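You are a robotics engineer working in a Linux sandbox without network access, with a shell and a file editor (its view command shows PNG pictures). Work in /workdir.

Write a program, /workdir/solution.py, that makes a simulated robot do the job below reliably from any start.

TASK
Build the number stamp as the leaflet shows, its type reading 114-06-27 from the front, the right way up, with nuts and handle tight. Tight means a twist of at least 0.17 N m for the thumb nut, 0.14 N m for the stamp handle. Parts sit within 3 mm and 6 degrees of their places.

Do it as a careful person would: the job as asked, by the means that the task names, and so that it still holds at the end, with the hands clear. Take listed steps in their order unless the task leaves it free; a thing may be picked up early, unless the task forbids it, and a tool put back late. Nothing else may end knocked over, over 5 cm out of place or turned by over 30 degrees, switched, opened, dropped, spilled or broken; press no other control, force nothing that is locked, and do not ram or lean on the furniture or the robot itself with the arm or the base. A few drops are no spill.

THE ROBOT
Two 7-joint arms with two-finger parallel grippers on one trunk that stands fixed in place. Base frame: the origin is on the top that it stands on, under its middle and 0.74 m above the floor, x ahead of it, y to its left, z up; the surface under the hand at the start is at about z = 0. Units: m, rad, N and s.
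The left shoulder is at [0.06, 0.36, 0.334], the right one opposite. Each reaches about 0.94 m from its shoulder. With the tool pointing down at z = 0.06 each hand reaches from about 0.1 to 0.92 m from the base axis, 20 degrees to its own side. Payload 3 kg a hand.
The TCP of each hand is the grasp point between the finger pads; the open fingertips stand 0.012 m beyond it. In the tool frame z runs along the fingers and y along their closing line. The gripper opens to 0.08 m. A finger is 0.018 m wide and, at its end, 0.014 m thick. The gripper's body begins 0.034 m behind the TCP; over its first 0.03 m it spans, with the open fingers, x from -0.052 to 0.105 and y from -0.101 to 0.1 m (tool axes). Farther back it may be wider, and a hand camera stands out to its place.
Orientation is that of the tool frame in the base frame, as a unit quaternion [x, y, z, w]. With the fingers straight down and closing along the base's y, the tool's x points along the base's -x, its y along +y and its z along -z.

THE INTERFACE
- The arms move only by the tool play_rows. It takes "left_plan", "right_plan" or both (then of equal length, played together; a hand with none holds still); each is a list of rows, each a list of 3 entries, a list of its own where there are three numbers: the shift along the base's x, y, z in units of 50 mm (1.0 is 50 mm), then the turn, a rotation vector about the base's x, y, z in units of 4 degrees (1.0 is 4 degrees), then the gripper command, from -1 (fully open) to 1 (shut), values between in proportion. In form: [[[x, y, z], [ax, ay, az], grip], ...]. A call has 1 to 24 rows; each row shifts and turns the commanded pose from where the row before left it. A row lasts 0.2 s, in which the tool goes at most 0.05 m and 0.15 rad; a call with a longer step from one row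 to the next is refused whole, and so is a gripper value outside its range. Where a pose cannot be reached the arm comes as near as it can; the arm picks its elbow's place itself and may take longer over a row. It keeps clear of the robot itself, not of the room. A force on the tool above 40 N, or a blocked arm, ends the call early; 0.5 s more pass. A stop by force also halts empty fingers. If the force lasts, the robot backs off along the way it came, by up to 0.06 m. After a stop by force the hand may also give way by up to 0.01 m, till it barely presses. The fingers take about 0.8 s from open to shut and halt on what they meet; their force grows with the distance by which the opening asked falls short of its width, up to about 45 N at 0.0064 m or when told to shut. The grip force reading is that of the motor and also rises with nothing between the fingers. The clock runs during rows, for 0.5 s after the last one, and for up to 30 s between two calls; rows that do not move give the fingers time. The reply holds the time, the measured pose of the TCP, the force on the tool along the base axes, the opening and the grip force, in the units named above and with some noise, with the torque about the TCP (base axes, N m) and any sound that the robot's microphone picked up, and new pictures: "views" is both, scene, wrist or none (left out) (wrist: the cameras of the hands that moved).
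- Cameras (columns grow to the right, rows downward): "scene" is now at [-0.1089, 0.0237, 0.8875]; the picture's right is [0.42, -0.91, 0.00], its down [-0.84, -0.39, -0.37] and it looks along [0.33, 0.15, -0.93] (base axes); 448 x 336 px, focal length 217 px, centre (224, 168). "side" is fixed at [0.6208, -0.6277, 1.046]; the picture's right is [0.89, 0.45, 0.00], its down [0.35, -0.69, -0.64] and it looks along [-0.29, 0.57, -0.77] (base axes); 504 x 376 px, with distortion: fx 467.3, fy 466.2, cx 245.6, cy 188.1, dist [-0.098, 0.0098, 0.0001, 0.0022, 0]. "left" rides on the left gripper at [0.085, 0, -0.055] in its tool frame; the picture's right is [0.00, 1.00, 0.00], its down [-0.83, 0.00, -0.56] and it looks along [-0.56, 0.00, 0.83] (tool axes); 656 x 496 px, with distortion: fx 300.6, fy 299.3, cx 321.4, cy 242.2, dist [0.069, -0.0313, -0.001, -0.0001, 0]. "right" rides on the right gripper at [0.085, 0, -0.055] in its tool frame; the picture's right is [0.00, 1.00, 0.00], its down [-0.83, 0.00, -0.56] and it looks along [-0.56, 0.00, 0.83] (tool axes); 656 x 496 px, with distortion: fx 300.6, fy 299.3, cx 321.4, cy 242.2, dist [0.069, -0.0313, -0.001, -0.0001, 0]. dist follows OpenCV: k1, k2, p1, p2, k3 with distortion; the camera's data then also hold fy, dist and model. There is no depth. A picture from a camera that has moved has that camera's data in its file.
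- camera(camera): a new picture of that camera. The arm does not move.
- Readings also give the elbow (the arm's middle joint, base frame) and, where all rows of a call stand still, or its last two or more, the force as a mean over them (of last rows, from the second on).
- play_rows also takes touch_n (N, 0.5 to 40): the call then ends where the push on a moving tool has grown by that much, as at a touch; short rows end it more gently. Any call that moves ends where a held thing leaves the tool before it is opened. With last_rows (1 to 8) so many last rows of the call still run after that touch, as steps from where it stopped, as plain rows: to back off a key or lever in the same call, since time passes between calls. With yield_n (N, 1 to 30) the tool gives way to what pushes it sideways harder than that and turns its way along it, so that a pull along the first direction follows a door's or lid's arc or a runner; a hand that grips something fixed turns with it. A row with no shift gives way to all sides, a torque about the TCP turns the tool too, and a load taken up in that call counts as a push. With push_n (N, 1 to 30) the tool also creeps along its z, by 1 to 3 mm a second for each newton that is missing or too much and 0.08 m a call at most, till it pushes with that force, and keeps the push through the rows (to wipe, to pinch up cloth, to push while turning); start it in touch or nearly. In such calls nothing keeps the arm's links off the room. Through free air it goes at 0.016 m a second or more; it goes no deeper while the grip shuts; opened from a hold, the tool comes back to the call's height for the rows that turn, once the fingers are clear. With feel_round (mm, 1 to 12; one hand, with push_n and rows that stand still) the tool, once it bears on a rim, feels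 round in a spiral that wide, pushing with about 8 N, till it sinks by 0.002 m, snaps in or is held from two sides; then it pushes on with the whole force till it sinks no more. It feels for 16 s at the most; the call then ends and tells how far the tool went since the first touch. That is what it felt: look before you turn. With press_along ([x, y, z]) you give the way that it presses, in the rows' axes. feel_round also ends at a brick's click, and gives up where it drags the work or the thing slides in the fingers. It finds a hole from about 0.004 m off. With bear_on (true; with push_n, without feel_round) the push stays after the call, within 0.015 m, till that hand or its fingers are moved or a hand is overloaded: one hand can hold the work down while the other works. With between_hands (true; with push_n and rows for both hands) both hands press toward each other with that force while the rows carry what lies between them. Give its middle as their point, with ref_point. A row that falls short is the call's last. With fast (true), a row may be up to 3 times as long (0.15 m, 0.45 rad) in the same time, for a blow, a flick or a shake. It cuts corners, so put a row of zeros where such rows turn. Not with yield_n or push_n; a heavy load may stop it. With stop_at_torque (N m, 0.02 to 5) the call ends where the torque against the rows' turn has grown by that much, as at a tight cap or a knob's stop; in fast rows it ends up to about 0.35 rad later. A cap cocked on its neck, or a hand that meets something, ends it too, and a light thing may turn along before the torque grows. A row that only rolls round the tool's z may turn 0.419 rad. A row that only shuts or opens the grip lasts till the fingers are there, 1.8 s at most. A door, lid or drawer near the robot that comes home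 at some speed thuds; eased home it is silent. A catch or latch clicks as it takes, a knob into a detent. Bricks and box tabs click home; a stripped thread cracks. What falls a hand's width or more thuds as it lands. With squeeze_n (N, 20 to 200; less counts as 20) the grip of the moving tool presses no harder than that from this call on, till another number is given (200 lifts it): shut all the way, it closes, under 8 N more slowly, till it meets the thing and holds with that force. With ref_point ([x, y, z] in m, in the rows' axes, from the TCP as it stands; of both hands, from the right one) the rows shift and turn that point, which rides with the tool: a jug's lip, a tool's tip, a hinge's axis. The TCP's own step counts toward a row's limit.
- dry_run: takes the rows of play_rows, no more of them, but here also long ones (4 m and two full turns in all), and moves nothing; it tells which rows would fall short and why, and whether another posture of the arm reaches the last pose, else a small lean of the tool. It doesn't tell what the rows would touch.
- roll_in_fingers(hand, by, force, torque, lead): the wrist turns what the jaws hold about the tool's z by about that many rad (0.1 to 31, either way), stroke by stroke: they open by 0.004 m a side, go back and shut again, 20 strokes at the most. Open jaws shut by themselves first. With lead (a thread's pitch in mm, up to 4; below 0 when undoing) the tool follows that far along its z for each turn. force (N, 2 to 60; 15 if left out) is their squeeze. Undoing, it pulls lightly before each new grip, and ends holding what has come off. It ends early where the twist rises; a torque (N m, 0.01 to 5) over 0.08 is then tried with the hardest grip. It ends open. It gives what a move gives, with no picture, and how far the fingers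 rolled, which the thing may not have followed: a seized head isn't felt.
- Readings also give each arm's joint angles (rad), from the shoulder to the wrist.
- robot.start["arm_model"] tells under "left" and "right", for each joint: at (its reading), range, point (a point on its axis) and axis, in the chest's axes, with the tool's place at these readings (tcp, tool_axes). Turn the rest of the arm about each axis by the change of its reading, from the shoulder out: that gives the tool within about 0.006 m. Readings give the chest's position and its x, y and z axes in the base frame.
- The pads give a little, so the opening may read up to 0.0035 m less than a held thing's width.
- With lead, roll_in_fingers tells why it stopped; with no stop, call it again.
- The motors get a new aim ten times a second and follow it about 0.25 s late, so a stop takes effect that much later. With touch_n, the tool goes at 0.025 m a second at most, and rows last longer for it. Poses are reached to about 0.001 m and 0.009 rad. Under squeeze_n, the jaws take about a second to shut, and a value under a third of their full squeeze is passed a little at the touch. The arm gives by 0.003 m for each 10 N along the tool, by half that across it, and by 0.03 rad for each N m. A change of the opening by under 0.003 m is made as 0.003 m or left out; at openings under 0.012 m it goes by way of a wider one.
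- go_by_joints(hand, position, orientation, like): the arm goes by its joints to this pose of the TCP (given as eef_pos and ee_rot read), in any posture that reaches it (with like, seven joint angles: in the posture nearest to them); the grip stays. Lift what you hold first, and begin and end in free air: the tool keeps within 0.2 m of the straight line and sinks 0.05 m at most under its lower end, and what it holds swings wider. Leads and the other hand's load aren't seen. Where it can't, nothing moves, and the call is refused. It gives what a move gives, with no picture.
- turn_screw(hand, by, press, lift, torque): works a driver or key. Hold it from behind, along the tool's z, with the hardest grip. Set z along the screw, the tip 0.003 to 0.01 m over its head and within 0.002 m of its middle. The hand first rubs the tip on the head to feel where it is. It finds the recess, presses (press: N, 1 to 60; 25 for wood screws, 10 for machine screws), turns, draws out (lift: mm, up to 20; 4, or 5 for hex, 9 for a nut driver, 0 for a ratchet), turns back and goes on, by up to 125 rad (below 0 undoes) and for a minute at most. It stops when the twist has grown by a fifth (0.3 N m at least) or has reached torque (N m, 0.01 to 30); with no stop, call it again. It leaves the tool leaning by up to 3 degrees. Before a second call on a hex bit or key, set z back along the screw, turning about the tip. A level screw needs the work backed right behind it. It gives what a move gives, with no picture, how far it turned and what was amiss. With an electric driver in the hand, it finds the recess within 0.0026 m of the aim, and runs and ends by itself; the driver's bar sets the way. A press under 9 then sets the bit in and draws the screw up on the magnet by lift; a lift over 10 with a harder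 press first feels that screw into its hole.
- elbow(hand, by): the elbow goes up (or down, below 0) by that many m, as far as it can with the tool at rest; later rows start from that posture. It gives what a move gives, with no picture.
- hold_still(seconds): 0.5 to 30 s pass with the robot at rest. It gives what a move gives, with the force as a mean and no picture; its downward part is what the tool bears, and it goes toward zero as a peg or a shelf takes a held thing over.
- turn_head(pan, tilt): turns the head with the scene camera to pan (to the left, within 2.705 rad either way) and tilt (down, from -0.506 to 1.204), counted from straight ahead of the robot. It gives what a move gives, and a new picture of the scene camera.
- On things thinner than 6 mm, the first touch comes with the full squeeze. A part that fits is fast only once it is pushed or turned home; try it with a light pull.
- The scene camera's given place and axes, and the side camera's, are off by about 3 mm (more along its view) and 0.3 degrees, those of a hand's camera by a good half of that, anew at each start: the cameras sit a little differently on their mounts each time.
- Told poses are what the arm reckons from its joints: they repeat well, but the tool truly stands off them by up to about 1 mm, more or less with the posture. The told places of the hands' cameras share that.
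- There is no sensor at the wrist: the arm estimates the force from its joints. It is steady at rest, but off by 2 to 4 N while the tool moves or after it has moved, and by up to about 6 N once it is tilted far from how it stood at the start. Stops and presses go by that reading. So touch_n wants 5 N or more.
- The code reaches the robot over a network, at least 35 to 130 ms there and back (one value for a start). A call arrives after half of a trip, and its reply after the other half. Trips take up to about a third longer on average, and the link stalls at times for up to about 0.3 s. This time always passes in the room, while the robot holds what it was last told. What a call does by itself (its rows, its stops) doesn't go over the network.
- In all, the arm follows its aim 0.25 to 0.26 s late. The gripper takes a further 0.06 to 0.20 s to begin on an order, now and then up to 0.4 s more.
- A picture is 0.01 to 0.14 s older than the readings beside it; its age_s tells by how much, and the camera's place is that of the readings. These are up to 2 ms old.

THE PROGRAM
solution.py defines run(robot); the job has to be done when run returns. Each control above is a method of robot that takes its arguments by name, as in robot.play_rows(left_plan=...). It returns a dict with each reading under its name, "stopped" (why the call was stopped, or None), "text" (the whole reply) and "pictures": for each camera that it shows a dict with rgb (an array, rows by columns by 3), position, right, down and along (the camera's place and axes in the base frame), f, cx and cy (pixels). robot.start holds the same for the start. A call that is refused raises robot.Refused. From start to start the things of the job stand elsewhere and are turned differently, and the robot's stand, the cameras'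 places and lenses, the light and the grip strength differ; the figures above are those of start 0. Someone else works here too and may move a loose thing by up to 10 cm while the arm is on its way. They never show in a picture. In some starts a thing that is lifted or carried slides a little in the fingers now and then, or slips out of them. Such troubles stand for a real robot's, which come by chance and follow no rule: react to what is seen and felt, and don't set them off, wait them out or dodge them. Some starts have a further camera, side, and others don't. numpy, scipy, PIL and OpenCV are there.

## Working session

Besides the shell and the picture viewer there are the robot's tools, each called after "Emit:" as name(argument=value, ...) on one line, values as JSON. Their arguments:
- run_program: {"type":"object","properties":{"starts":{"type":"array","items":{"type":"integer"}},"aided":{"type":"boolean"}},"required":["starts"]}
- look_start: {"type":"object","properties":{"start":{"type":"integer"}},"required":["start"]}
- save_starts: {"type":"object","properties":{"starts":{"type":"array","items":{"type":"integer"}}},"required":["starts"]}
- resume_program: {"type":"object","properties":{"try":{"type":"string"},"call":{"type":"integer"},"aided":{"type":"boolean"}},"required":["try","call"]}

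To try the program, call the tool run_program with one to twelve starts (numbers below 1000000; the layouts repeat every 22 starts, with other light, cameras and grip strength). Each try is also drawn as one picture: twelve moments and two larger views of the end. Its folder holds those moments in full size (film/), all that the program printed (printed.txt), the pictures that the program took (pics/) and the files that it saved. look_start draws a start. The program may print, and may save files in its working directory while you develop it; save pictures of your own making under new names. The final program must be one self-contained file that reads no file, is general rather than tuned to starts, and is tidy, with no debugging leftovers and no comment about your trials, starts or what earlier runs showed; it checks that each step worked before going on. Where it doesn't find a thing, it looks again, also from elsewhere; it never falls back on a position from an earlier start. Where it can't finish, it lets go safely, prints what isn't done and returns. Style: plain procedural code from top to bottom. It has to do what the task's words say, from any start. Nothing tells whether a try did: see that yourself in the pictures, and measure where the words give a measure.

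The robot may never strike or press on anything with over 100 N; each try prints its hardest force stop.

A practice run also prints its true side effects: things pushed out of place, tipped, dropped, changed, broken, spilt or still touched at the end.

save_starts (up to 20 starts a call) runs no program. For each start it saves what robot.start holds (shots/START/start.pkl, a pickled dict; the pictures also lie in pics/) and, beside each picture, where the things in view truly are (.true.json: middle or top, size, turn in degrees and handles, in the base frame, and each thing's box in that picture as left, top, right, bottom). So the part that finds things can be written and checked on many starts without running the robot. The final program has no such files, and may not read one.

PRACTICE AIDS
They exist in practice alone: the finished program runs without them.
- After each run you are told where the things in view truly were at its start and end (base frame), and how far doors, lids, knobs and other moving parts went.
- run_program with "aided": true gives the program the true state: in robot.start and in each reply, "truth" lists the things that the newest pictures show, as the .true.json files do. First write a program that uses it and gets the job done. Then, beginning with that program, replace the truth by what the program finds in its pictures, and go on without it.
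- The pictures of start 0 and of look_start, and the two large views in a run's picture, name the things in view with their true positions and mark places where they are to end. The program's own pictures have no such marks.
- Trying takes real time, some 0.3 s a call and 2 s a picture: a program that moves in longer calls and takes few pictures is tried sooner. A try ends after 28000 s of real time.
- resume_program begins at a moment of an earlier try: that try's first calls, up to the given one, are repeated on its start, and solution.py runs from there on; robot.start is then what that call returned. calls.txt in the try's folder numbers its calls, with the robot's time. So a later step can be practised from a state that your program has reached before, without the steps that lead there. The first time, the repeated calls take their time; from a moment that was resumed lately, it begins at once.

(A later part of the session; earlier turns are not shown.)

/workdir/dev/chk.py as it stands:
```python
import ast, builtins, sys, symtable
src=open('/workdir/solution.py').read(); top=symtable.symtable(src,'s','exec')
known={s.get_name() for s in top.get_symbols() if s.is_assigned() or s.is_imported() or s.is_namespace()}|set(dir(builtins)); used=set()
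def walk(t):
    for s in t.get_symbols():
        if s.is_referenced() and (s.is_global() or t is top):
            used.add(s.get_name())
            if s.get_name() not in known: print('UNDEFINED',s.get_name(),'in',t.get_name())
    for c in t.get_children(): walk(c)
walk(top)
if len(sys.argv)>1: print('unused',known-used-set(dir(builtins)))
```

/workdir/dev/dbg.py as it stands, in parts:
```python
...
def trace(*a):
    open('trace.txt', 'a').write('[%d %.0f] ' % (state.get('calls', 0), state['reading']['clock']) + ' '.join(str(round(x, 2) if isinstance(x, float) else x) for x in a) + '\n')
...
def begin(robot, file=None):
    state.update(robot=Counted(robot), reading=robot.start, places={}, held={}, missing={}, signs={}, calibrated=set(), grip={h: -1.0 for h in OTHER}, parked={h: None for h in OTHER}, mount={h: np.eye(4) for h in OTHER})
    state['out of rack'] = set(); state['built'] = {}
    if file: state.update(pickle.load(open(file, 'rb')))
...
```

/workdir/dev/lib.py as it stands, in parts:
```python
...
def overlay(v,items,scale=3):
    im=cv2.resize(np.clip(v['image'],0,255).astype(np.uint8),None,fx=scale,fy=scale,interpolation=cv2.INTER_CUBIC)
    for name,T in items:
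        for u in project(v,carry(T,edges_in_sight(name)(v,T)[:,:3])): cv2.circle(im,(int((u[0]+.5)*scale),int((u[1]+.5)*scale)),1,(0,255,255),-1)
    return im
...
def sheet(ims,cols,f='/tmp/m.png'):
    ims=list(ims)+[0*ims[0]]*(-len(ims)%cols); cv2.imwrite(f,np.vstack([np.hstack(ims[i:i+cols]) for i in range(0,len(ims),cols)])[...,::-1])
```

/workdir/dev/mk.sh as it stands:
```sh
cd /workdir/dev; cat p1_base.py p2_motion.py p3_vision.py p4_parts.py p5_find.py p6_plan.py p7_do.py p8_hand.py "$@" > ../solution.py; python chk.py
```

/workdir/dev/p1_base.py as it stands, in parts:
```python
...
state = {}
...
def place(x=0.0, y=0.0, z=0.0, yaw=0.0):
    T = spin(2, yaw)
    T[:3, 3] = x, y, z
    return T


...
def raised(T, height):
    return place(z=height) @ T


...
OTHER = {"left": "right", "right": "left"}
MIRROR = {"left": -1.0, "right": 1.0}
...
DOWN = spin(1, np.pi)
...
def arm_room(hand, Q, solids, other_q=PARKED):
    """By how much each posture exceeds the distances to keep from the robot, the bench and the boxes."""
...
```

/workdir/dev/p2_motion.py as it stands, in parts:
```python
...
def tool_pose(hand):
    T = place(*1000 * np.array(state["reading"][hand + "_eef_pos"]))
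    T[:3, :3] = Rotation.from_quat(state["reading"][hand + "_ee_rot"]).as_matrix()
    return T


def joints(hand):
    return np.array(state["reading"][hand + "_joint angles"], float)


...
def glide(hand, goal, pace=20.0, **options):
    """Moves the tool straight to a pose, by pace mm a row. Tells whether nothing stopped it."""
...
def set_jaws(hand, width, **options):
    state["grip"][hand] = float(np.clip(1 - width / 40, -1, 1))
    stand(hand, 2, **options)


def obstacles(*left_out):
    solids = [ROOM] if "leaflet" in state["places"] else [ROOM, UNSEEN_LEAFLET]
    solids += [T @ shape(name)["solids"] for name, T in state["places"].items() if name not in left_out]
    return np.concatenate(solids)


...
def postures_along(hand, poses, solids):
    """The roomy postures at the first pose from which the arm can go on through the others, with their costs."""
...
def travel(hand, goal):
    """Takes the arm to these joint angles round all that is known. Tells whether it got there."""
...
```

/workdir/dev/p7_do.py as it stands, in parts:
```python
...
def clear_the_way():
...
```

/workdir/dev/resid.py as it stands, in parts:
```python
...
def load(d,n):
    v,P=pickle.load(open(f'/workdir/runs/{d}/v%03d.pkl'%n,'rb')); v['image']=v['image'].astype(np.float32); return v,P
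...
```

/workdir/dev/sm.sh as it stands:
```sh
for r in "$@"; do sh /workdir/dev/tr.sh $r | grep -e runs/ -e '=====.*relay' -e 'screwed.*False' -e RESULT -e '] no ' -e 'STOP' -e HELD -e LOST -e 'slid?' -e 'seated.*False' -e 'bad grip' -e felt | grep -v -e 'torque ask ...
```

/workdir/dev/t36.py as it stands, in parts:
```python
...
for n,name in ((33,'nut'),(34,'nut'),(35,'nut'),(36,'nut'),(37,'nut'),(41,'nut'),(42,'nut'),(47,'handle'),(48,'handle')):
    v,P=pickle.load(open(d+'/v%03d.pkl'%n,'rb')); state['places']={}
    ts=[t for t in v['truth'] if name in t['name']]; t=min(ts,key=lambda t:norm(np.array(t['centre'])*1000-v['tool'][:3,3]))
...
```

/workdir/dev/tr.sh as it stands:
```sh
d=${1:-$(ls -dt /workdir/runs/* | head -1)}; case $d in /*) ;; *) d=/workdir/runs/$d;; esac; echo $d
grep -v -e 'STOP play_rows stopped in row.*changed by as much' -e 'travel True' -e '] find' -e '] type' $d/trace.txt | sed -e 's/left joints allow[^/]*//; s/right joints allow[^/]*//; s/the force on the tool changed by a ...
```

Emit:
run_program(starts=[23,26,28,29], aided=true)

```text
start 23: the program ran to its end; ended at 1175 s after 1300 calls; force stops 0; side effects: none; picture: runs/028_start23/film.png
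truly, at the start (base frame, m): stamp frame middle [0.099, -0.117, 0.023], turned -94.0 degrees; number type middle [0.259, 0.531, 0.023], turned -57.0 degrees; number type middle [0.331, 0.523, 0.023], turned -57.0 degrees; number type middle [0.262, 0.423, 0.023], turned -57.0 degrees; dash type middle [0.28, 0.6, 0.023], turned -57.0 degrees; number type middle [0.187, 0.539, 0.023], turned -57.0 degrees; number type middle [0.309, 0.454, 0.023], turned -57.0 degrees; dash type middle [0.237, 0.462, 0.023], turned -57.0 degrees; number type middle [0.306, 0.562, 0.023], turned -57.0 degrees; number type middle [0.233, 0.569, 0.023], turned -57.0 degrees; stamp cover middle [0.272, 0.03, 0.008], turned 26.0 degrees; thumb nut middle [0.366, 0.006, 0.008], turned -91.0 degrees; thumb nut middle [0.427, -0.099, 0.008], turned -114.0 degrees; stamp handle middle [0.26, -0.213, 0.018], turned -8.0 degrees; stamp leaflet middle [0.512, 0.151, 0.133], turned -92.0 degrees; spare type middle [0.212, 0.5, 0.023], turned -57.0 degrees
truly, at the end (base frame, m): stamp frame middle [0.238, 0.2, 0.04], turned -90.0 degrees; number type middle [0.244, 0.272, 0.033], turned -90.0 degrees; number type middle [0.244, 0.254, 0.033], turned -90.0 degrees; number type middle [0.244, 0.236, 0.033], turned -90.0 degrees; dash type middle [0.245, 0.164, 0.033], turned -90.0 degrees; number type middle [0.244, 0.2, 0.033], turned -90.0 degrees; number type middle [0.245, 0.182, 0.033], turned -90.0 degrees; dash type middle [0.244, 0.218, 0.033], turned -90.0 degrees; number type middle [0.245, 0.146, 0.033], turned -91.0 degrees; number type middle [0.245, 0.128, 0.033], turned -91.0 degrees; stamp cover middle [0.244, 0.201, 0.059], turned 90.0 degrees; thumb nut middle [0.244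, 0.301, 0.07], turned -44.0 degrees; thumb nut middle [0.427, -0.099, 0.008], turned -114.0 degrees; stamp handle middle [0.26, -0.213, 0.018], turned -8.0 degrees
the nuts are not both tight, and the handle is not fitted

start 26: the program ran to its end; ended at 203 s after 113 calls; force stops 0; side effects: none; picture: runs/028_start26/film.png
truly, at the start (base frame, m): stamp frame middle [0.082, -0.208, 0.023], turned -35.0 degrees; number type middle [0.254, 0.225, 0.023], turned -64.0 degrees; number type middle [0.325, 0.208, 0.023], turned -64.0 degrees; number type middle [0.244, 0.118, 0.023], turned -64.0 degrees; dash type middle [0.285, 0.291, 0.023], turned -64.0 degrees; number type middle [0.184, 0.242, 0.023], turned -64.0 degrees; number type middle [0.294, 0.142, 0.023], turned -64.0 degrees; dash type middle [0.224, 0.159, 0.023], turned -64.0 degrees; number type middle [0.305, 0.249, 0.023], turned -64.0 degrees; number type middle [0.234, 0.266, 0.023], turned -64.0 degrees; stamp cover middle [0.362, -0.14, 0.008], turned -99.0 degrees; thumb nut middle [0.397, -0.309, 0.008], turned -58.0 degrees; thumb nut middle [0.394, -0.429, 0.008], turned 145.0 degrees; stamp handle middle [0.26, -0.522, 0.018], turned 29.0 degrees; stamp leaflet middle [0.555, 0.017, 0.133], turned -78.0 degrees; spare type middle [0.345, 0.166, 0.023], turned -64.0 degrees
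truly, at the end (base frame, m): stamp frame middle [0.112, -0.155, 0.023], turned -86.0 degrees; number type middle [0.254, 0.225, 0.023], turned -64.0 degrees; number type middle [0.325, 0.208, 0.023], turned -64.0 degrees; number type middle [0.244, 0.118, 0.023], turned -64.0 degrees; dash type middle [0.285, 0.291, 0.023], turned -64.0 degrees; number type middle [0.184, 0.242, 0.023], turned -64.0 degrees; number type middle [0.294, 0.142, 0.023], turned -64.0 degrees; dash type middle [0.224, 0.159, 0.023], turned -64.0 degrees; number type middle [0.305, 0.249, 0.023], turned -64.0 degrees; number type middle [0.234, 0.266, 0.023], turned -64.0 degrees; stamp cover middle [0.362, -0.14, 0.008], turned -99.0 degrees; thumb nut middle [0.397, -0.309, 0.008], turned -58.0 degrees; thumb nut middle [0.394, -0.429, 0.008], turned 145.0 degrees; stamp handle middle [0.26, -0.522, 0.018], turned 29.0 degrees
the frame is not in the jig, and nothing is built on it

start 28: the program ran to its end; ended at 436 s after 271 calls; force stops 0; side effects: none; picture: runs/028_start28/film.png
truly, at the start (base frame, m): stamp frame middle [0.154, -0.107, 0.023], turned -61.0 degrees; number type middle [0.315, 0.518, 0.023], turned -72.0 degrees; number type middle [0.382, 0.491, 0.023], turned -72.0 degrees; number type middle [0.289, 0.413, 0.023], turned -72.0 degrees; dash type middle [0.354, 0.578, 0.023], turned -72.0 degrees; number type middle [0.248, 0.545, 0.023], turned -72.0 degrees; number type middle [0.343, 0.43, 0.023], turned -72.0 degrees; dash type middle [0.276, 0.457, 0.023], turned -72.0 degrees; number type middle [0.368, 0.535, 0.023], turned -72.0 degrees; number type middle [0.301, 0.561, 0.023], turned -72.0 degrees; stamp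 cover middle [0.397, 0.098, 0.008], turned 122.0 degrees; thumb nut middle [0.377, 0.067, 0.008], turned -98.0 degrees; thumb nut middle [0.362, -0.128, 0.008], turned 99.0 degrees; stamp handle middle [0.43, -0.211, 0.018], turned 140.0 degrees; stamp leaflet middle [0.596, 0.179, 0.133], turned -89.0 degrees; spare type middle [0.329, 0.474, 0.023], turned -72.0 degrees
truly, at the end (base frame, m): stamp frame middle [0.239, 0.199, 0.04], turned -90.0 degrees; number type middle [0.246, 0.271, 0.033], turned -90.0 degrees; number type middle [0.246, 0.253, 0.033], turned -90.0 degrees; number type middle [0.246, 0.235, 0.033], turned -90.0 degrees; dash type middle [0.354, 0.578, 0.023], turned -72.0 degrees; number type middle [0.246, 0.199, 0.033], turned -90.0 degrees; number type middle [0.245, 0.182, 0.033], turned -90.0 degrees; dash type middle [0.246, 0.217, 0.033], turned -90.0 degrees; number type middle [0.368, 0.534, 0.023], turned -72.0 degrees; number type middle [0.301, 0.561, 0.023], turned -72.0 degrees; stamp cover middle [0.397, 0.098, 0.008], turned 122.0 degrees; thumb nut middle [0.377, 0.067, 0.008], turned -98.0 degrees; thumb nut middle [0.362, -0.128, 0.008], turned 99.0 degrees; stamp handle middle [0.43, -0.211, 0.018], turned 140.0 degrees
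the type '6-27', the cover, the nuts and the handle are not fitted

start 29: the program ran to its end; ended at 302 s after 225 calls; force stops 0; side effects: none; picture: runs/028_start29/film.png
truly, at the start (base frame, m): stamp frame middle [0.448, -0.515, 0.023], turned 86.0 degrees; number type middle [0.184, 0.172, 0.023], turned -77.0 degrees; number type middle [0.249, 0.14, 0.023], turned -77.0 degrees; number type middle [0.15, 0.07, 0.023], turned -77.0 degrees; dash type middle [0.228, 0.23, 0.023], turned -77.0 degrees; number type middle [0.119, 0.204, 0.023], turned -77.0 degrees; number type middle [0.205, 0.083, 0.023], turned -77.0 degrees; dash type middle [0.14, 0.115, 0.023], turned -77.0 degrees; number type middle [0.239, 0.185, 0.023], turned -77.0 degrees; number type middle [0.174, 0.217, 0.023], turned -77.0 degrees; stamp cover middle [0.405, -0.154, 0.008], turned -117.0 degrees; thumb nut middle [0.343, -0.216, 0.008], turned -101.0 degrees; thumb nut middle [0.28, -0.251, 0.008], turned -87.0 degrees; stamp handle middle [0.376, -0.351, 0.018], turned -63.0 degrees; stamp leaflet middle [0.6, -0.124, 0.133], turned -88.0 degrees; cover rest middle [0.29, -0.39, 0.006], turned -90.0 degrees
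truly, at the end (base frame, m): stamp frame middle [0.238, -0.099, 0.04], turned -90.0 degrees; number type middle [0.245, -0.027, 0.033], turned -90.0 degrees; number type middle [0.245, -0.045, 0.033], turned -90.0 degrees; number type middle [0.245, -0.063, 0.033], turned -90.0 degrees; dash type middle [0.228, 0.23, 0.023], turned -77.0 degrees; number type middle [0.119, 0.204, 0.023], turned -77.0 degrees; number type middle [0.205, 0.083, 0.023], turned -77.0 degrees; dash type middle [0.245, -0.081, 0.033], turned -90.0 degrees; number type middle [0.239, 0.185, 0.023], turned -77.0 degrees; number type middle [0.174, 0.217, 0.023], turned -77.0 degrees; stamp cover middle [0.405, -0.154, 0.008], turned -117.0 degrees; thumb nut middle [0.343, -0.216, 0.008], turned -101.0 degrees; thumb nut middle [0.28, -0.251, 0.008], turned -87.0 degrees; stamp handle middle [0.376, -0.351, 0.018], turned -63.0 degrees
the type '06-27', the cover, the nuts and the handle are not fitted
```

```bash
cd /workdir/dev && sh sm.sh 028_start23 | head -40; sh tr.sh 028_start26 | cut -c1-200; sh tr.sh 028_start28 | tail -22 | cut -c1-200;  sh tr.sh 028_start29 | tail -16 | cut -c1-200
```

```text
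/workdir/runs/028_start23
[145 193] STOP play_rows stopped in row 3 (left hand): the arm was blocked (arm near the robot's body); the commanded pose is now the measured one
[321 422] HELD 85 cover true-believed [1.1 -0.3 1.4] true in tool [-48.3 -0.2 5.2] tilt 0 believed 0.7 met 0.83
[548 584] STOP roll_in_fingers the wrist has no room to roll
[551 588] screwed nut 1 False 6.27 0.76 True
[764 729] STOP roll_in_fingers the wrist has no room to roll
[767 734] screwed nut 1 False 5.81 0.71 True
[970 875] STOP roll_in_fingers the wrist has no room to roll
[973 879] screwed nut 1 False 5.27 0.64 True
[1186 1020] STOP roll_in_fingers the wrist has no room to roll
[1189 1024] screwed nut 1 False 5.74 0.67 True
[1222 1068] no plan nut 1 [1. 0. 0. 251.44 0. 1. 0. 51.67 0. 0. 1. 0.]
[1244 1125] ===== nut 1 None relay left 0.72 [-0.77 -0.64 0. 0. -0.64 0.77 0. 0. -0. 0. -1. 14.5] 39 39 [546.17 469.88 0.]
[1268 1159] ===== nut 1 None relay left 0.66 [-0.77 -0.64 0. 0. -0.64 0.77 0. 0. -0. 0. -1. 14.5] 39 39 [547.5 471.66 0.]
[1273 1170] RESULT the nuts are not both tight, and the handle is not fitted
/workdir/runs/028_start26
[4 4] refused right [0.09 -0.37 0.1 2.43 0.04 1.08 0.17] [0. -0.9 0. 1.9 0. 1.7 -0.3] [479. -273. 345.] [310. -360. 722.] it found no way there; nothing moved
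[6 7] refused left [0.37 -0.2 0.16 2.24 0.03 1.09 0.5] [0. -0.9 0. 1.9 0. 1.7 -0.3] [480. 114. 348.] [310. 360. 722.] it found no way there; nothing moved
[15 17] mount left [-0.74 -0.89 2.07] 0.99402636
[30 32] mount right [-1.17 2.03 1.27] 0.9916765
[40 53] CHECKPOINT survey
[40 53] ===== frame None relay right 6.54 [0.94 -0. 0.34 -25. -0. -1. -0. 0. 0.34 0. -0.94 16.35] 48 48 [85.74 -202.98 0.]
[41 59] refused left [-0.29 -0.4 0.28 3.01 0.82 0.98 0.53] [0. -0.9 0. 1.9 0. 1.7 -0.3] [301. 296. 151.] [310. 360. 722.] it found no way there; nothing moved
[46 69] colour frame 0.51
[48 70] colour frame 0.49
[51 78] at grasp [1.04 -1.43 60.85] [0.06 -0.09 -0.03]
[52 79] ===== frame None relay right 8.22 [0.77 -0. 0.64 0. -0. -1. -0. 0. 0.64 0. -0.77 22.48] 48 48 [85.16 -201.22 0.]
[53 84] no route right [-0.14 -0.68 1.79 2.81 -2.35 -0.56 1.48] [-2.16 1.67 -1.17 3.01 1.29 1.7 -1.49]
[53 84] ===== frame None relay left 3.67 [1. -0. -0. -100. -0. -1. 0. 0. -0. 0. -1. 19.5] 48 48 [85.16 -201.22 0.]
[57 124] refused left [1.25 -0.55 0.31 2.82 0.19 0.68 -1.52] [0.98 0.42 0.65 2.35 -0.53 0.51 -1.7] [80. -17. 268.] [4. -143. 89.] it found no way there; nothing moved
[57 124] refused left [1.25 -0.55 0.31 2.82 0.19 0.68 -1.52] [1.11 -0.07 0.48 2.58 -0.17 0.6 -1.61] [80. -17. 268.] [62. -86. 183.] it found no way there; nothing moved
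[59 126] refused left [0.91 -0.1 0.36 2.69 -0.29 0.87 -1.37] [0.98 0.42 0.65 2.35 -0.53 0.51 -1.7] [196. 43. 150.] [4. -143. 89.] it found no way there; nothing moved
[60 127] refused left [0.93 0.16 0.52 2.52 -0.42 0.7 -1.52] [0.98 0.42 0.65 2.35 -0.53 0.51 -1.7] [122. -61. 114.] [4. -143. 89.] it found no way there; nothing moved
[62 131] refused left [0.39 1. 1.26 2.26 -1.26 0.99 -1.3] [0.4 0.28 1.29 2.38 -0.81 1.23 -1.26] [4. -143. 90.] [97. -67. 180.] it found no way there; nothing moved
[62 131] refused left [0.39 1. 1.26 2.26 -1.26 0.99 -1.3] [0.39 0.64 1.28 2.32 -1.04 1.11 -1.28] [4. -143. 90.] [58. -110. 131.] it found no way there; nothing moved
[64 132] refused left [0.3 0.96 1.43 2.3 -1.26 1.37 -1.17] [0.4 0.28 1.29 2.38 -0.81 1.23 -1.26] [58. -110. 131.] [97. -67. 180.] it found no way there; nothing moved
[64 132] refused left [0.3 0.96 1.43 2.3 -1.26 1.37 -1.17] [0.35 0.62 1.36 2.34 -1.04 1.3 -1.22] [58. -110. 131.] [77. -84. 149.] it found no way there; nothing moved
[66 134] ===== frame None relay right 3.86 [0.98 -0. -0.17 -100. -0. -1. 0. 0. -0.17 0. -0.98 20.88] 48 48 [85.16 -201.22 0.]
[68 168] refused left [-0.12 -0.19 0.62 2.51 -0.59 1.89 -0.18] [0. -0.9 0. 1.9 0. 1.7 -0.3] [336. 358. 315.] [310. 360. 722.] it found no way there; nothing moved
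[73 177] colour frame 0.22
[75 179] colour frame 0.22
[77 181] at grasp [0.1 -0.15 0.62] [-0.17 -0.08 0.31]
[96 196] RESULT the frame is not in the jig, and nothing is built on it
[98 199] refused right [0.02 -0.18 -0.11 2.71 -0.52 0.85 0.31] [0. -0.9 0. 1.9 0. 1.7 -0.3] [414. -436. 177.] [310. -360. 722.] it found no way there; nothing moved
[133 177] down [245.7 234.9 53.5] F [-0.8 -1.2 1.4] M [0.27, 0.09, 0.11] open 19.2 grip 31.7 | / stopped in row 11 (left hand): TOUCH
[133 177] err [0.05 0.02 -0.27] [0.06 -0.13 -0.19]
[136 179] seated type 3 True [-0.02 -0.9 -0.57] [-0.4 0.04 -0.06] 0.84
[136 179] ===== type 2 - direct left 3.51 [-1. 0. 0. 0. 0. 1. 0. 0. -0. 0. -1. 30.] 36 30 [275.55 456.43 5.]
[144 189] at grasp [-0.13 0.05 -0.1] [0.37 -0.27 -0.4]
[154 202] down [244.8 216.4 44.8] F [-0.5 -0.4 2.4] M [0.15, -0.07, 0.14] open 20.0 grip 32.5 | / stopped in row 11 (left hand): TOUCH
[154 202] err [-0.46 -0.59 -0.43] [-0.12 -0.2 0.04]
[157 204] seated type 2 True [-0.41 -0.88 -0.94] [-0.22 -0.06 0.02] 1.0
[157 204] ===== type 0 0 direct left 3.21 [1. -0. -0. 0. -0. -1. 0. 0. -0. 0. -1. 30.] 36 30 [247.36 544.31 5.]
[165 219] at grasp [0.1 -0.61 -0.6] [0.2 0.28 0.37]
[175 232] down [244.6 198.4 44.4] F [-0.3 -0.9 1.7] M [0.22, -0.02, 0.21] open 20.0 grip 32.0 | / stopped in row 11 (left hand): TOUCH
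[175 232] err [-0.23 -0.24 -0.06] [0.3 -0.1 -0.09]
[178 234] seated type 0 True [0.39 0.51 -0.11] [0.01 0. 0.26] 0.95
[178 234] ===== type 7 6 direct left 3.26 [-1. 0. 0. 0. 0. 1. 0. 0. -0. 0. -1. 30.] 36 30 [342.54 429.42 5.]
[186 249] at grasp [-0.15 -0.37 -0.3] [-0.05 0.32 0.27]
[196 262] down [245.8 180.4 44.6] F [-0.4 0.1 2.2] M [0.17, 0.05, 0.02] open 20.0 grip 32.2 | / stopped in row 11 (left hand): TOUCH
[196 262] err [-0.29 -0.04 -0.33] [0.18 -0.05 0.12]
[199 264] seated type 7 False [-0.37 -2.53 -0.62] [-0.03 0.03 0.05] 0.84
[222 291] no plan type 7 [-0.22 0.98 0. 41.57 -0.98 -0.22 0. 267.47 0. 0. 1. 0.]
[244 346] no plan type 7 [-0.03 1. 0. 28.68 -1. -0.03 0. 270.56 0. 0. 1. 0.]
[266 403] no plan type 7 [-0.1 0.99 0. 40.54 -0.99 -0.1 0. 267.76 0. 0. 1. 0.]
[266 403] RESULT the type '6-27', the cover, the nuts and the handle are not fitted
[134 166] seated type 3 True [-0.55 -1.43 0.07] [0.18 0.01 -0.12] 0.81
[134 166] ===== type 2 - direct right 1.66 [1. -0. -0. 0. -0. -1. 0. 0. -0. 0. -1. 30.] 36 30 [140.35 114.4 5.]
[144 180] at grasp [0.14 0.24 0.2] [0.14 0.18 -0.19]
[151 187] HELD 44 type 2 true-believed [-1.5 -0. 0.2] true in tool [-0.9 -0.2 12.4] tilt 1 believed 0.3 met 0.92
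[153 189] HELD 45 type 2 true-believed [-1.4 -0.1 0.4] true in tool [-0.8 -0.3 12.6] tilt 1 believed 0.3 met 0.86
[155 193] down [244.8 -81.6 45.5] F [-0.2 0.6 1.5] M [-0.05, 0.08, 0.04] open 19.4 grip 36.7 | / stopped in row 12 (right hand): TOUCH
[155 193] err [0.67 0. 0.44] [0.14 0.16 -0.25]
[158 196] seated type 2 True [0.33 -1.04 1.18] [0.04 -0.03 -0.05] 0.75
[158 196] ===== type 0 0 relay right 1.52 [0.94 -0. -0.34 0. -0. -1. 0. 0. -0.34 0. -0.94 32.35] 36 36 [119.1 203.94 5.]
[174 220] ===== type 0 0 relay right 1.52 [0.94 -0. -0.34 0. -0. -1. 0. 0. -0.34 0. -0.94 32.35] 36 36 [118.68 203.73 5.]
[175 227] refused left [0.16 -0.4 0.05 3.01 0.51 1.04 0.42] [0. -0.9 0. 1.9 0. 1.7 -0.3] [252. 258. 152.] [310. 360. 722.] it found no way there; nothing moved
[191 248] ===== type 0 0 relay right 1.54 [0.94 -0. -0.34 0. -0. -1. 0. 0. -0.34 0. -0.94 32.35] 36 36 [118.98 203.65 5.]
[192 255] refused left [0.16 -0.4 0.04 3.01 0.5 1.04 0.43] [0. -0.9 0. 1.9 0. 1.7 -0.3] [252. 258. 152.] [310. 360. 722.] it found no way there; nothing moved
[208 277] ===== type 0 0 relay right 1.54 [0.94 -0. -0.34 0. -0. -1. 0. 0. -0.34 0. -0.94 32.35] 36 36 [118.65 203.83 5.]
[209 284] refused left [0.16 -0.4 0.05 3.01 0.5 1.04 0.42] [0. -0.9 0. 1.9 0. 1.7 -0.3] [252. 258. 152.] [310. 360. 722.] it found no way there; nothing moved
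[217 295] RESULT the type '06-27', the cover, the nuts and the handle are not fitted
```

```bash
cd /workdir/dev && grep -n -B1 -A12 '158 196] =====' ../runs/028_start29/trace.txt | cut -c1-200; ls ../runs/028_start29/v0[4-5]*.pkl | tr '\n' ' '; cat > t37.py <<'E'
from lib import *
d='/workdir/runs/'+sys.argv[1]; ims=[]
for n in map(int,sys.argv[3:]):
    v,state['places']=pickle.load(open(d+'/v%03d.pkl'%n,'rb'))
    im=overlay(v,[(k,T) for k,T in state['places'].items() if sys.argv[2] in k],1)[::-1,::-1].copy(); cv2.putText(im,str(n),(5,20),0,.7,(255,255,0),2); ims.append(im)
sheet(ims,2)
E
python t37.py 028_start29 'type 0' 47 48; sh tr.sh 028_start23 | grep -A8 '===== nut 1 None direct' | cut -c1-200
```

```text
65-[158 196] seated type 2 True [ 0.33 -1.04  1.18] [ 0.04 -0.03 -0.05] 0.75
66:[158 196] ===== type 0 0 relay right 1.52 [ 0.94 -0.   -0.34  0.   -0.   -1.    0.    0.   -0.34  0.   -0.94 32.35] 36 36 [119.1  203.94   5.  ]
67-[174 220] find rack [(array([190., 149.,   0.]), np.float32(0.98), 0.53), (array([204., 133.,   0.]), np.float32(0.45), 0.47), (array([176., 166.,   0.]), np.float32(0.44), 0.41)]
68-[174 220] type 0 0 0.92
69-[174 220] type 1 3 0.9
70-[174 220] type 4 7 0.93
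71-[174 220] type 6 8 0.81
72-[174 220] type 7 6 0.87
73-[174 220] type 8 - 0.95
74-[174 220] type 9 2 0.91
75-[174 220] type 11 5 0.9
76-[174 220] ===== type 0 0 relay right 1.52 [ 0.94 -0.   -0.34  0.   -0.   -1.    0.    0.   -0.34  0.   -0.94 32.35] 36 36 [118.68 203.73   5.  ]
77-[175 227] refused left [ 0.16 -0.4   0.05  3.01  0.51  1.04  0.42] [ 0.  -0.9  0.   1.9  0.   1.7 -0.3] [252. 258. 152.] [310. 360. 722.] it found no way there; nothing moved
78-[191 248] find rack [(array([190., 149.,   0.]), np.float32(0.98), 0.52), (array([204., 133.,   0.]), np.float32(0.41), 0.47), (array([176., 166.,   0.]), np.float32(0.44), 0.41)]
../runs/028_start29/v040.pkl ../runs/028_start29/v041.pkl ../runs/028_start29/v042.pkl ../runs/028_start29/v043.pkl ../runs/028_start29/v044.pkl ../runs/028_start29/v045.pkl ../runs/028_start29/v046.pkl ../runs/028_start29/v047.pkl ../runs/028_start29/v048.pkl ../runs/028_start29/v049.pkl ../runs/028_start29/v050.pkl ../runs/028_start29/v051.pkl ../runs/028_start29/v052.pkl ../runs/028_start29/v053.pkl ../runs/028_start29/v054.pkl ../runs/028_start29/v055.pkl ../runs/028_start29/v056.pkl ../runs/028_start29/v057.pkl ../runs/028_start29/v058.pkl ../runs/028_start29/v059.pkl [328 429] ===== nut 1 None direct right 2.23 [-1. 0. 0. 0. 0. 1. 0. 0. -0. 0. -1. 14.5] 39 39 [365.41 5.95 0.]
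[331 433] colour nut 1 0.55
[333 435] colour nut 1 0.48
[335 438] at grasp [-0.1 0.24 0.] [0. 0. 0.]
[346 449] down [243.9 299.3 75.7] F [0. -0.1 -0.4] M [0.01, 0.05, 0.2] open 22.4 grip 21.4 | / stops so far: 1 / stopped in row 4 (right hand): TOUCH
[346 449] err [0.29 -0.56 -0.42] [-0.08 0.01 -0.17]
[346 449] contact [-0.3 -0.9 19.6] lean 0.2 Fz -0.4 Mz 0.2 op 22.4 g 21.4 | [0.245, 0.299, 0.07] -62.0 0 []
[548 584] STOP roll_in_fingers the wrist has no room to roll
[548 586] checked the wrist has no room to roll [0.6 0.1 19.1] lean 0.3 Fz -0.3 Mz -0.02 op 22.4 g 20.4 | [0.245, 0.3, 0.07] -62.0 0 []
```

View /tmp/m.png

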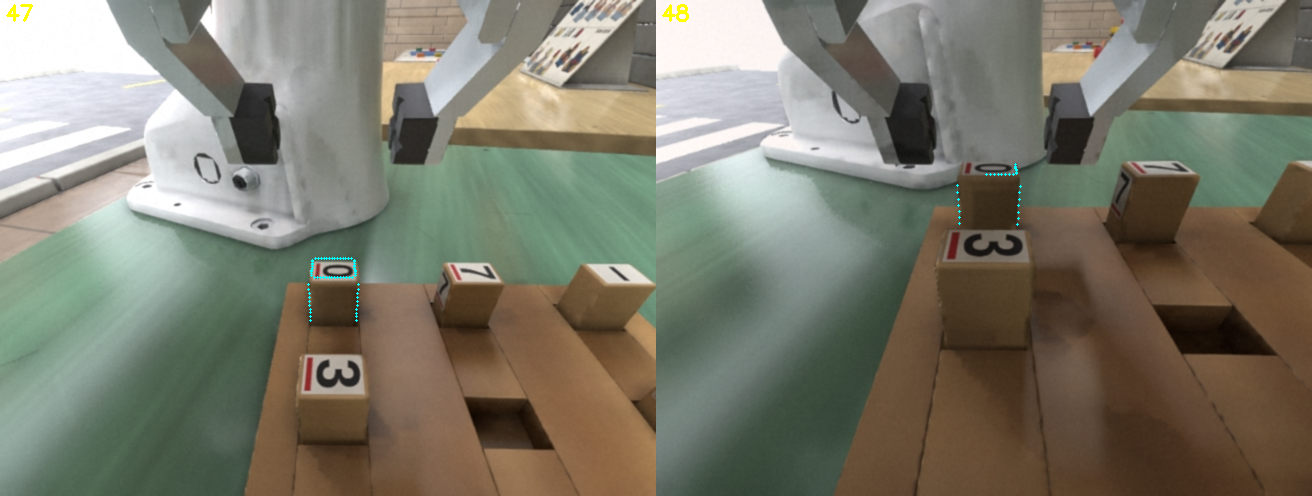

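```bash
cd /workdir/dev && cat > x10.py <<'E'
import re
def first_short(hand, way):
    rows = [[[0, 0, 0], list(way * tool_pose(hand)[:3, 2] * np.degrees(0.2) / 4), state["grip"][hand]]] * 22
    return state['robot'].dry_run(**{hand + '_plan': rows})['text'][:230].replace('\n', ' / ')
def run(robot):
    begin(robot); clear_the_way()
    state['places']['leaflet'] = place(900, 0)
    for hand in ('right', 'left'):
      set_jaws(hand, 30)
      for yaw in np.radians([-90, 0, 90, 180] if hand == 'right' else [-90,-45, 0, 45, 90, 180]):
        T = place(245, 300, 76, yaw) @ DOWN
        Q, cost = postures_along(hand, [raised(T, 40), T], obstacles())
        if not len(Q): trace(hand, np.degrees(yaw), 'none'); continue
        if not travel(hand, Q[cost.argmin()]): trace(hand, np.degrees(yaw), 'no travel'); continue
        glide(hand, T, 8); q = joints(hand)
        trace(hand, round(np.degrees(yaw)), 'cost', cost.min(), tool_pose(hand)[:3, 3].round(), q.round(2))
        for way in (1, -1):
            Q = q + np.outer(way * MIRROR[hand] * 0.2 * np.arange(0, 22), np.eye(7)[6])
            trace('   ', way, arm_room(hand, Q, obstacles(), joints(OTHER[hand])).round().astype(int)[:16], first_short(hand, way))
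        glide(hand, raised(T, 40), 8)
E
sh mk.sh p9_job.py dbg.py x10.py; python - <<'E'
import pickle,numpy as np,glob
for f in sorted(glob.glob('/workdir/runs/028_start23/v*.pkl'))[88:94]:
    v,_=pickle.load(open(f,'rb')); print(f[-8:],v['hand'],v['tool'][:3,3].round(),v['tool'][:3,0].round(2))
E
```

```text
v089.pkl right [366.   7.  32.] [-1. -0.  0.]
v090.pkl right [366.   7.  14.] [-1. -0. -0.]
v091.pkl right [244. 301. 106.] [-0.86 -0.51  0.  ]
v092.pkl right [243. 299.  86.] [-0.86 -0.52  0.  ]
v093.pkl right [244. 300. 101.] [-0.86 -0.51 -0.  ]
v094.pkl right [244. 301.  99.] [-0.86 -0.51  0.  ]
```

Emit:
run_program(starts=[1], aided=true)

```text
start 1: the program ran to its end; ended at 92 s after 84 calls; force stops 0; side effects: none; picture: runs/029_start1/film.png
truly, at the start (base frame, m): stamp frame middle [0.099, -0.117, 0.023], turned -94.0 degrees; number type middle [0.259, 0.531, 0.023], turned -57.0 degrees; number type middle [0.331, 0.523, 0.023], turned -57.0 degrees; number type middle [0.262, 0.423, 0.023], turned -57.0 degrees; dash type middle [0.28, 0.6, 0.023], turned -57.0 degrees; number type middle [0.186, 0.539, 0.023], turned -57.0 degrees; number type middle [0.309, 0.454, 0.023], turned -57.0 degrees; dash type middle [0.237, 0.462, 0.023], turned -57.0 degrees; number type middle [0.305, 0.562, 0.023], turned -57.0 degrees; number type middle [0.233, 0.569, 0.023], turned -57.0 degrees; stamp cover middle [0.272, 0.03, 0.008], turned 26.0 degrees; thumb nut middle [0.366, 0.006, 0.008], turned -91.0 degrees; thumb nut middle [0.427, -0.099, 0.008], turned -114.0 degrees; stamp handle middle [0.261, -0.213, 0.018], turned -7.0 degrees; stamp leaflet middle [0.511, 0.151, 0.133], turned -92.0 degrees; spare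 type middle [0.356, 0.485, 0.023], turned -57.0 degrees
truly, at the end (base frame, m): stamp frame middle [0.099, -0.117, 0.023], turned -94.0 degrees; number type middle [0.259, 0.531, 0.023], turned -57.0 degrees; number type middle [0.331, 0.523, 0.023], turned -57.0 degrees; number type middle [0.262, 0.423, 0.023], turned -57.0 degrees; dash type middle [0.28, 0.6, 0.023], turned -57.0 degrees; number type middle [0.186, 0.539, 0.023], turned -57.0 degrees; number type middle [0.309, 0.454, 0.023], turned -57.0 degrees; dash type middle [0.237, 0.462, 0.023], turned -57.0 degrees; number type middle [0.305, 0.562, 0.023], turned -57.0 degrees; number type middle [0.233, 0.569, 0.023], turned -57.0 degrees; stamp cover middle [0.272, 0.03, 0.008], turned 26.0 degrees; thumb nut middle [0.366, 0.006, 0.008], turned -91.0 degrees; thumb nut middle [0.427, -0.099, 0.008], turned -114.0 degrees; stamp handle middle [0.261, -0.213, 0.018], turned -7.0 degrees; spare type middle [0.284, 0.493, 0.023], turned -57.0 degrees; spare type middle [0.212, 0.5, 0.023], turned -57.0 degrees
```

```bash
cd /workdir/dev && sh tr.sh | grep -v refused | cut -c1-330
```

```text
/workdir/runs/029_start1
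[13 18] right -90 cost 2.97 [245. 300. 118.] [0.62 0.9 0.83 1.62 -0.77 0.98 -2.99]
[14 18] 1 [-6 -11 -11 -7 -3 -3 -3 -3 -3 -3 -3 -3 -3 -3 -3 -3] right hand would fall short: row 17, 18, 19, 20, 21, 22 (row 17: the arm would meet the robot's body; short by 0.0 m and 0.122 rad; another posture of the arm reaches the last pose)
[15 18] -1 [-6 -3 -3 -3 -5 -14 -18 -17 -11 -3 -3 -3 -3 -9 -12 -10] right hand would fall short: row 5, 6, 7, 8, 9, 10, 11, 12, 13, 14, 15, 16, 17, 18, 19, 20 (row 5: joint 7 at its end (1 is at the shoulder); short by 0.0 m and 0.157 rad; another posture of the arm reaches the last pose)
[16 19] right 0.0 none
[21 27] right 90 cost 2.94 [246. 299. 116.] [0.68 0.85 0.75 1.63 -0.69 0.94 0.1]
[22 27] 1 [-7 -10 -11 -7 -7 -7 -7 -7 -12 -17 -17 -12 -7 -7 -7 -7] right hand would fall short: row 1, 2, 3, 4, 5, 6, 7, 8, 9, 10, 11, 12, 13, 14, 15, 16, 17, 18 (row 1: the arm would meet the robot's body; short by 0.0 m and 0.192 rad; another posture of the arm reaches the last pose)
[23 27] -1 [-7 -7 -7 -7 -7 -7 -7 -7 -7 -7 -7 -7 -7 -9 -11 -9] right hand would fall short: row 14, 15, 16, 17, 18, 19, 20, 21, 22 (row 14: the arm would meet the robot's body; short by 0.0 m and 0.244 rad; another posture of the arm reaches the last pose)
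[26 32] right 180 cost 1.82 [245. 299. 76.] [0.59 1.03 0.88 1.59 -0.92 0.98 -1.36]
[27 32] 1 [12 12 12 12 12 12 12 3 -5 -9 -9 -4 4 12 9 -3] right hand would fall short: row 8, 9, 10, 11, 12, 13, 14, 15, 16, 17, 18, 19, 20, 21, 22 (row 8: the arm would meet the robot's body; short by 0.0 m and 0.209 rad; another posture of the arm reaches the last pose)
[28 32] -1 [12 12 12 11 2 -6 -9 -8 -3 6 12 7 -5 -13 -16 -14] right hand would fall short: row 5, 6, 7, 8, 9, 10, 11, 12, 13, 14, 15, 16, 17, 18, 19, 20, 21, 22 (row 5: the arm would meet the robot's body; short by 0.0 m and 0.227 rad; no clear posture reaches the last pose from here; it doe
[38 50] left -90 cost 3.36 [245. 300. 116.] [-1.06 -0.19 1.2 2.86 -2.66 -0.39 1.24]
[39 50] 1 [-6 -6 -6 -6 -6 -6 -6 -6 -6 -6 -6 -6 -6 -6 -6 -6] left hand would fall short: row 1, 2, 3, 4, 5, 6, 7, 8, 9, 10, 11, 12, 13, 14, 15, 16, 17, 18, 19, 20, 21, 22 (row 1: the arm would meet the robot's body; short by 0.0 m and 0.175 rad; another posture of the arm reaches the last p
[40 50] -1 [-6 -6 -6 -6 -6 -6 -6 -6 -6 -6 -6 -6 -6 -6 -6 -6] left hand would fall short: row 6, 7, 8, 9, 10, 11, 12, 13, 14, 15, 16, 17, 18, 19, 20, 21, 22 (row 6: the arm would meet the robot's body; short by 0.0 m and 0.087 rad; another posture of the arm reaches the last pose)
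[43 54] left -45 cost 3.63 [244. 300. 86.] [-1.58 -0.22 1.62 2.91 -2.34 -0.31 1.63]
[44 54] 1 [-4 -4 -4 -4 -4 -4 -4 -4 -4 -4 -4 -4 -4 -4 -4 -4] left hand would fall short: row 4, 5, 6, 7, 8, 9, 10, 11, 12, 13, 14, 15, 16, 17, 18, 19, 20, 21, 22 (row 4: the arm would meet the robot's body; short by 0.0 m and 0.209 rad; no clear posture reaches the last pose from here; it d
[45 54] -1 [-4 -4 -4 -4 -4 -4 -4 -4 -4 -4 -4 -4 -4 -4 -4 -4] left hand would fall short: row 1, 2, 3, 4, 5, 6, 7, 8, 9, 10, 11, 12, 13, 14, 15, 16, 17, 18, 19, 20, 21, 22 (row 1: the arm would meet the robot's body; short by 0.0 m and 0.192 rad; another posture of the arm reaches the last p
[53 68] left 0 cost 4.04 [245. 300. 103.] [-1.18 0.3 1.77 2.92 2.33 -0.4 -1.77]
[54 68] 1 [-8 -8 -8 -8 -8 -8 -8 -8 -8 -8 -8 -8 -8 -8 -8 -8] left hand would fall short: row 8, 9, 10, 11, 12, 13, 14, 15, 16, 17, 18, 19, 20, 21, 22 (row 8: the arm would meet the robot's body; short by 0.0 m and 0.209 rad; another posture of the arm reaches the last pose)
[55 68] -1 [-8 -8 -8 -8 -8 -8 -8 -8 -8 -8 -8 -8 -8 -8 -8 -8] left hand would fall short: row 5, 6, 7, 8, 9, 10, 11, 12, 13, 14, 15, 16, 17, 18, 19, 20, 21, 22 (row 5: the arm would meet the robot's body; short by 0.0 m and 0.209 rad; no clear posture reaches the last pose from here; it does
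[59 80] left 45 cost 3.34 [245. 300. 80.] [-1.78 -0.19 1.83 2.89 -2.42 -0.28 -3.]
[60 80] 1 [6 6 6 6 3 -3 -2 3 6 6 6 6 6 4 5 6] left hand would fall short: row 4, 5, 6, 7, 8, 9, 10, 11, 12, 13, 14, 15, 16, 17, 18, 19, 20, 21, 22 (row 4: the arm would meet the robot's body; short by 0.0 m and 0.244 rad; another posture of the arm reaches the last pose)
[61 80] -1 [6 6 4 5 6 6 6 6 6 6 6 6 6 6 6 6] left hand would fall short: row 1, 2, 3, 4, 5, 6, 7, 8, 9, 10, 11, 12, 13, 14, 15, 16, 17, 18, 19, 20, 21, 22 (row 1: the arm would meet the robot's body; short by 0.0 m and 0.209 rad; another posture of the arm reaches the last p
[64 84] left 90 cost 3.34 [245. 300. 116.] [-1.04 -0.16 1.19 2.85 -2.73 -0.38 -1.81]
[65 84] 1 [-4 -4 -4 -4 -4 -4 -4 -4 -4 -4 -4 -4 -4 -4 -4 -4] left hand would fall short: row 1, 2, 3, 4, 5, 6, 7, 8, 9, 10, 11, 12, 13, 14, 15, 16, 17, 18 (row 1: the arm would meet the robot's body; short by 0.0 m and 0.192 rad; another posture of the arm reaches the last pose)
[66 84] -1 [-4 -4 -4 -4 -4 -4 -4 -4 -4 -4 -4 -4 -4 -4 -4 -4] left hand would fall short: row 14, 15, 16, 17, 18, 19, 20, 21, 22 (row 14: the arm would meet the robot's body; short by 0.0 m and 0.244 rad; another posture of the arm reaches the last pose)
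[69 90] left 180 cost 3.33 [245. 301. 75.] [-1.92 -0.17 1.98 2.88 -2.45 -0.24 -0.61]
[70 90] 1 [13 13 13 13 13 13 13 13 9 4 5 10 13 13 13 10] left hand would fall short: row 7, 8, 9, 10, 11, 12, 13, 14, 15, 16, 17, 18, 19, 20, 21, 22 (row 7: the arm would meet the robot's body; short by 0.0 m and 0.052 rad; another posture of the arm reaches the last pose)
[71 90] -1 [13 13 13 13 13 8 4 5 11 13 13 13 9 1 -3 -1] left hand would fall short: row 5, 6, 7, 8, 9, 10, 11, 12, 13, 14, 15, 16, 17, 18, 19, 20, 21, 22 (row 5: the arm would meet the robot's body; short by 0.0 m and 0.209 rad; no clear posture reaches the last pose from here; it does
```

```bash
cd /workdir/runs && for d in 01[1-7]_start10; do echo $d; grep -h -i -e 'LOST' -e 'held thing' -e 'left the' -e thud -e '=====' $d/trace.txt $d/printed.txt 2>/dev/null | sed -e 's/  */ /g' | cut -c1-150 | head -30; done; ls /workdir/shots | tr '\n' ' '
```

```text
011_start10
012_start10
013_start10
[66 91] ===== type 1 5 right 1.54 [-1. 0. 0. 0. 0. 1. 0. 0. -0. 0. -1. 30.] (36, 0) (36, 0)
[91 128] ===== type 1 10 right 0.63 [ 1. -0. -0. 0. -0. -1. 0. 0. -0. 0. -1. 30.] (36, 0) (36, 0)
[114 160] ===== type 4 3 right 0.47 [ 1. -0. -0. 0. -0. -1. 0. 0. -0. 0. -1. 30.] (36, 0) (36, 0)
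[137 192] ===== type - 2 right 1.19 [ 0.98 -0. -0.17 0. -0. -1. 0. 0. -0.17 0. -0.98 31.38] (36, 0) (36, 0)
[160 220] ===== type 0 0 left 2.35 [-0.98 0. -0.17 0. 0. 1. 0. 0. 0.17 0. -0.98 31.38] (36, 0) (36, 0)
[193 266] ===== type 6 7 right 0.65 [ 1. -0. -0. 0. -0. -1. 0. 0. -0. 0. -1. 30.] (36, 0) (36, 0)
[217 301] ===== type - 8 right 1.2 [ 1. -0. -0. 0. -0. -1. 0. 0. -0. 0. -1. 30.] (36, 0) (36, 0)
[238 330] ===== type 2 9 left 1.03 [-1. 0. 0. 0. 0. 1. 0. 0. -0. 0. -1. 30.] (36, 0) (36, 0)
[261 364] ===== type 7 4 left 1.55 [-1. 0. 0. 0. 0. 1. 0. 0. -0. 0. -1. 30.] (36, 0) (36, 0)
[276 384] STOP go_by_joints stopped (left hand): the held thing left the tool; the commanded pose is now the measured one
014_start10
[284 397] ===== left 1.1 [ -1. 0. 0. -25. 0. 1. 0. 0. -0. 0. -1. 12.5] (46, 0) (46, 0) [ 0.11 0.99 0.01 136.4 -0.99 0.11 0. -152.53 -0. -0.01 1. 0.76]
015_start10
016_start10
017_start10
[39 56] ===== frame None direct left 0.45 [-1. 0. 0. 0. 0. 1. 0. 0. -0. 0. -1. 19.5] 48 48 [333.82 -43.7 0. ]
[54 71] STOP play_rows stopped in row 7 (left hand): the held thing left the tool; the commanded pose is now the measured one
[54 74] LOST frame 0.0 [245.2 -2.2 49.9]
0 1 10 11 12 13 14 15 16 17 18 19 2 20 21 22 23 3 4 5 6 7 8 9 
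```

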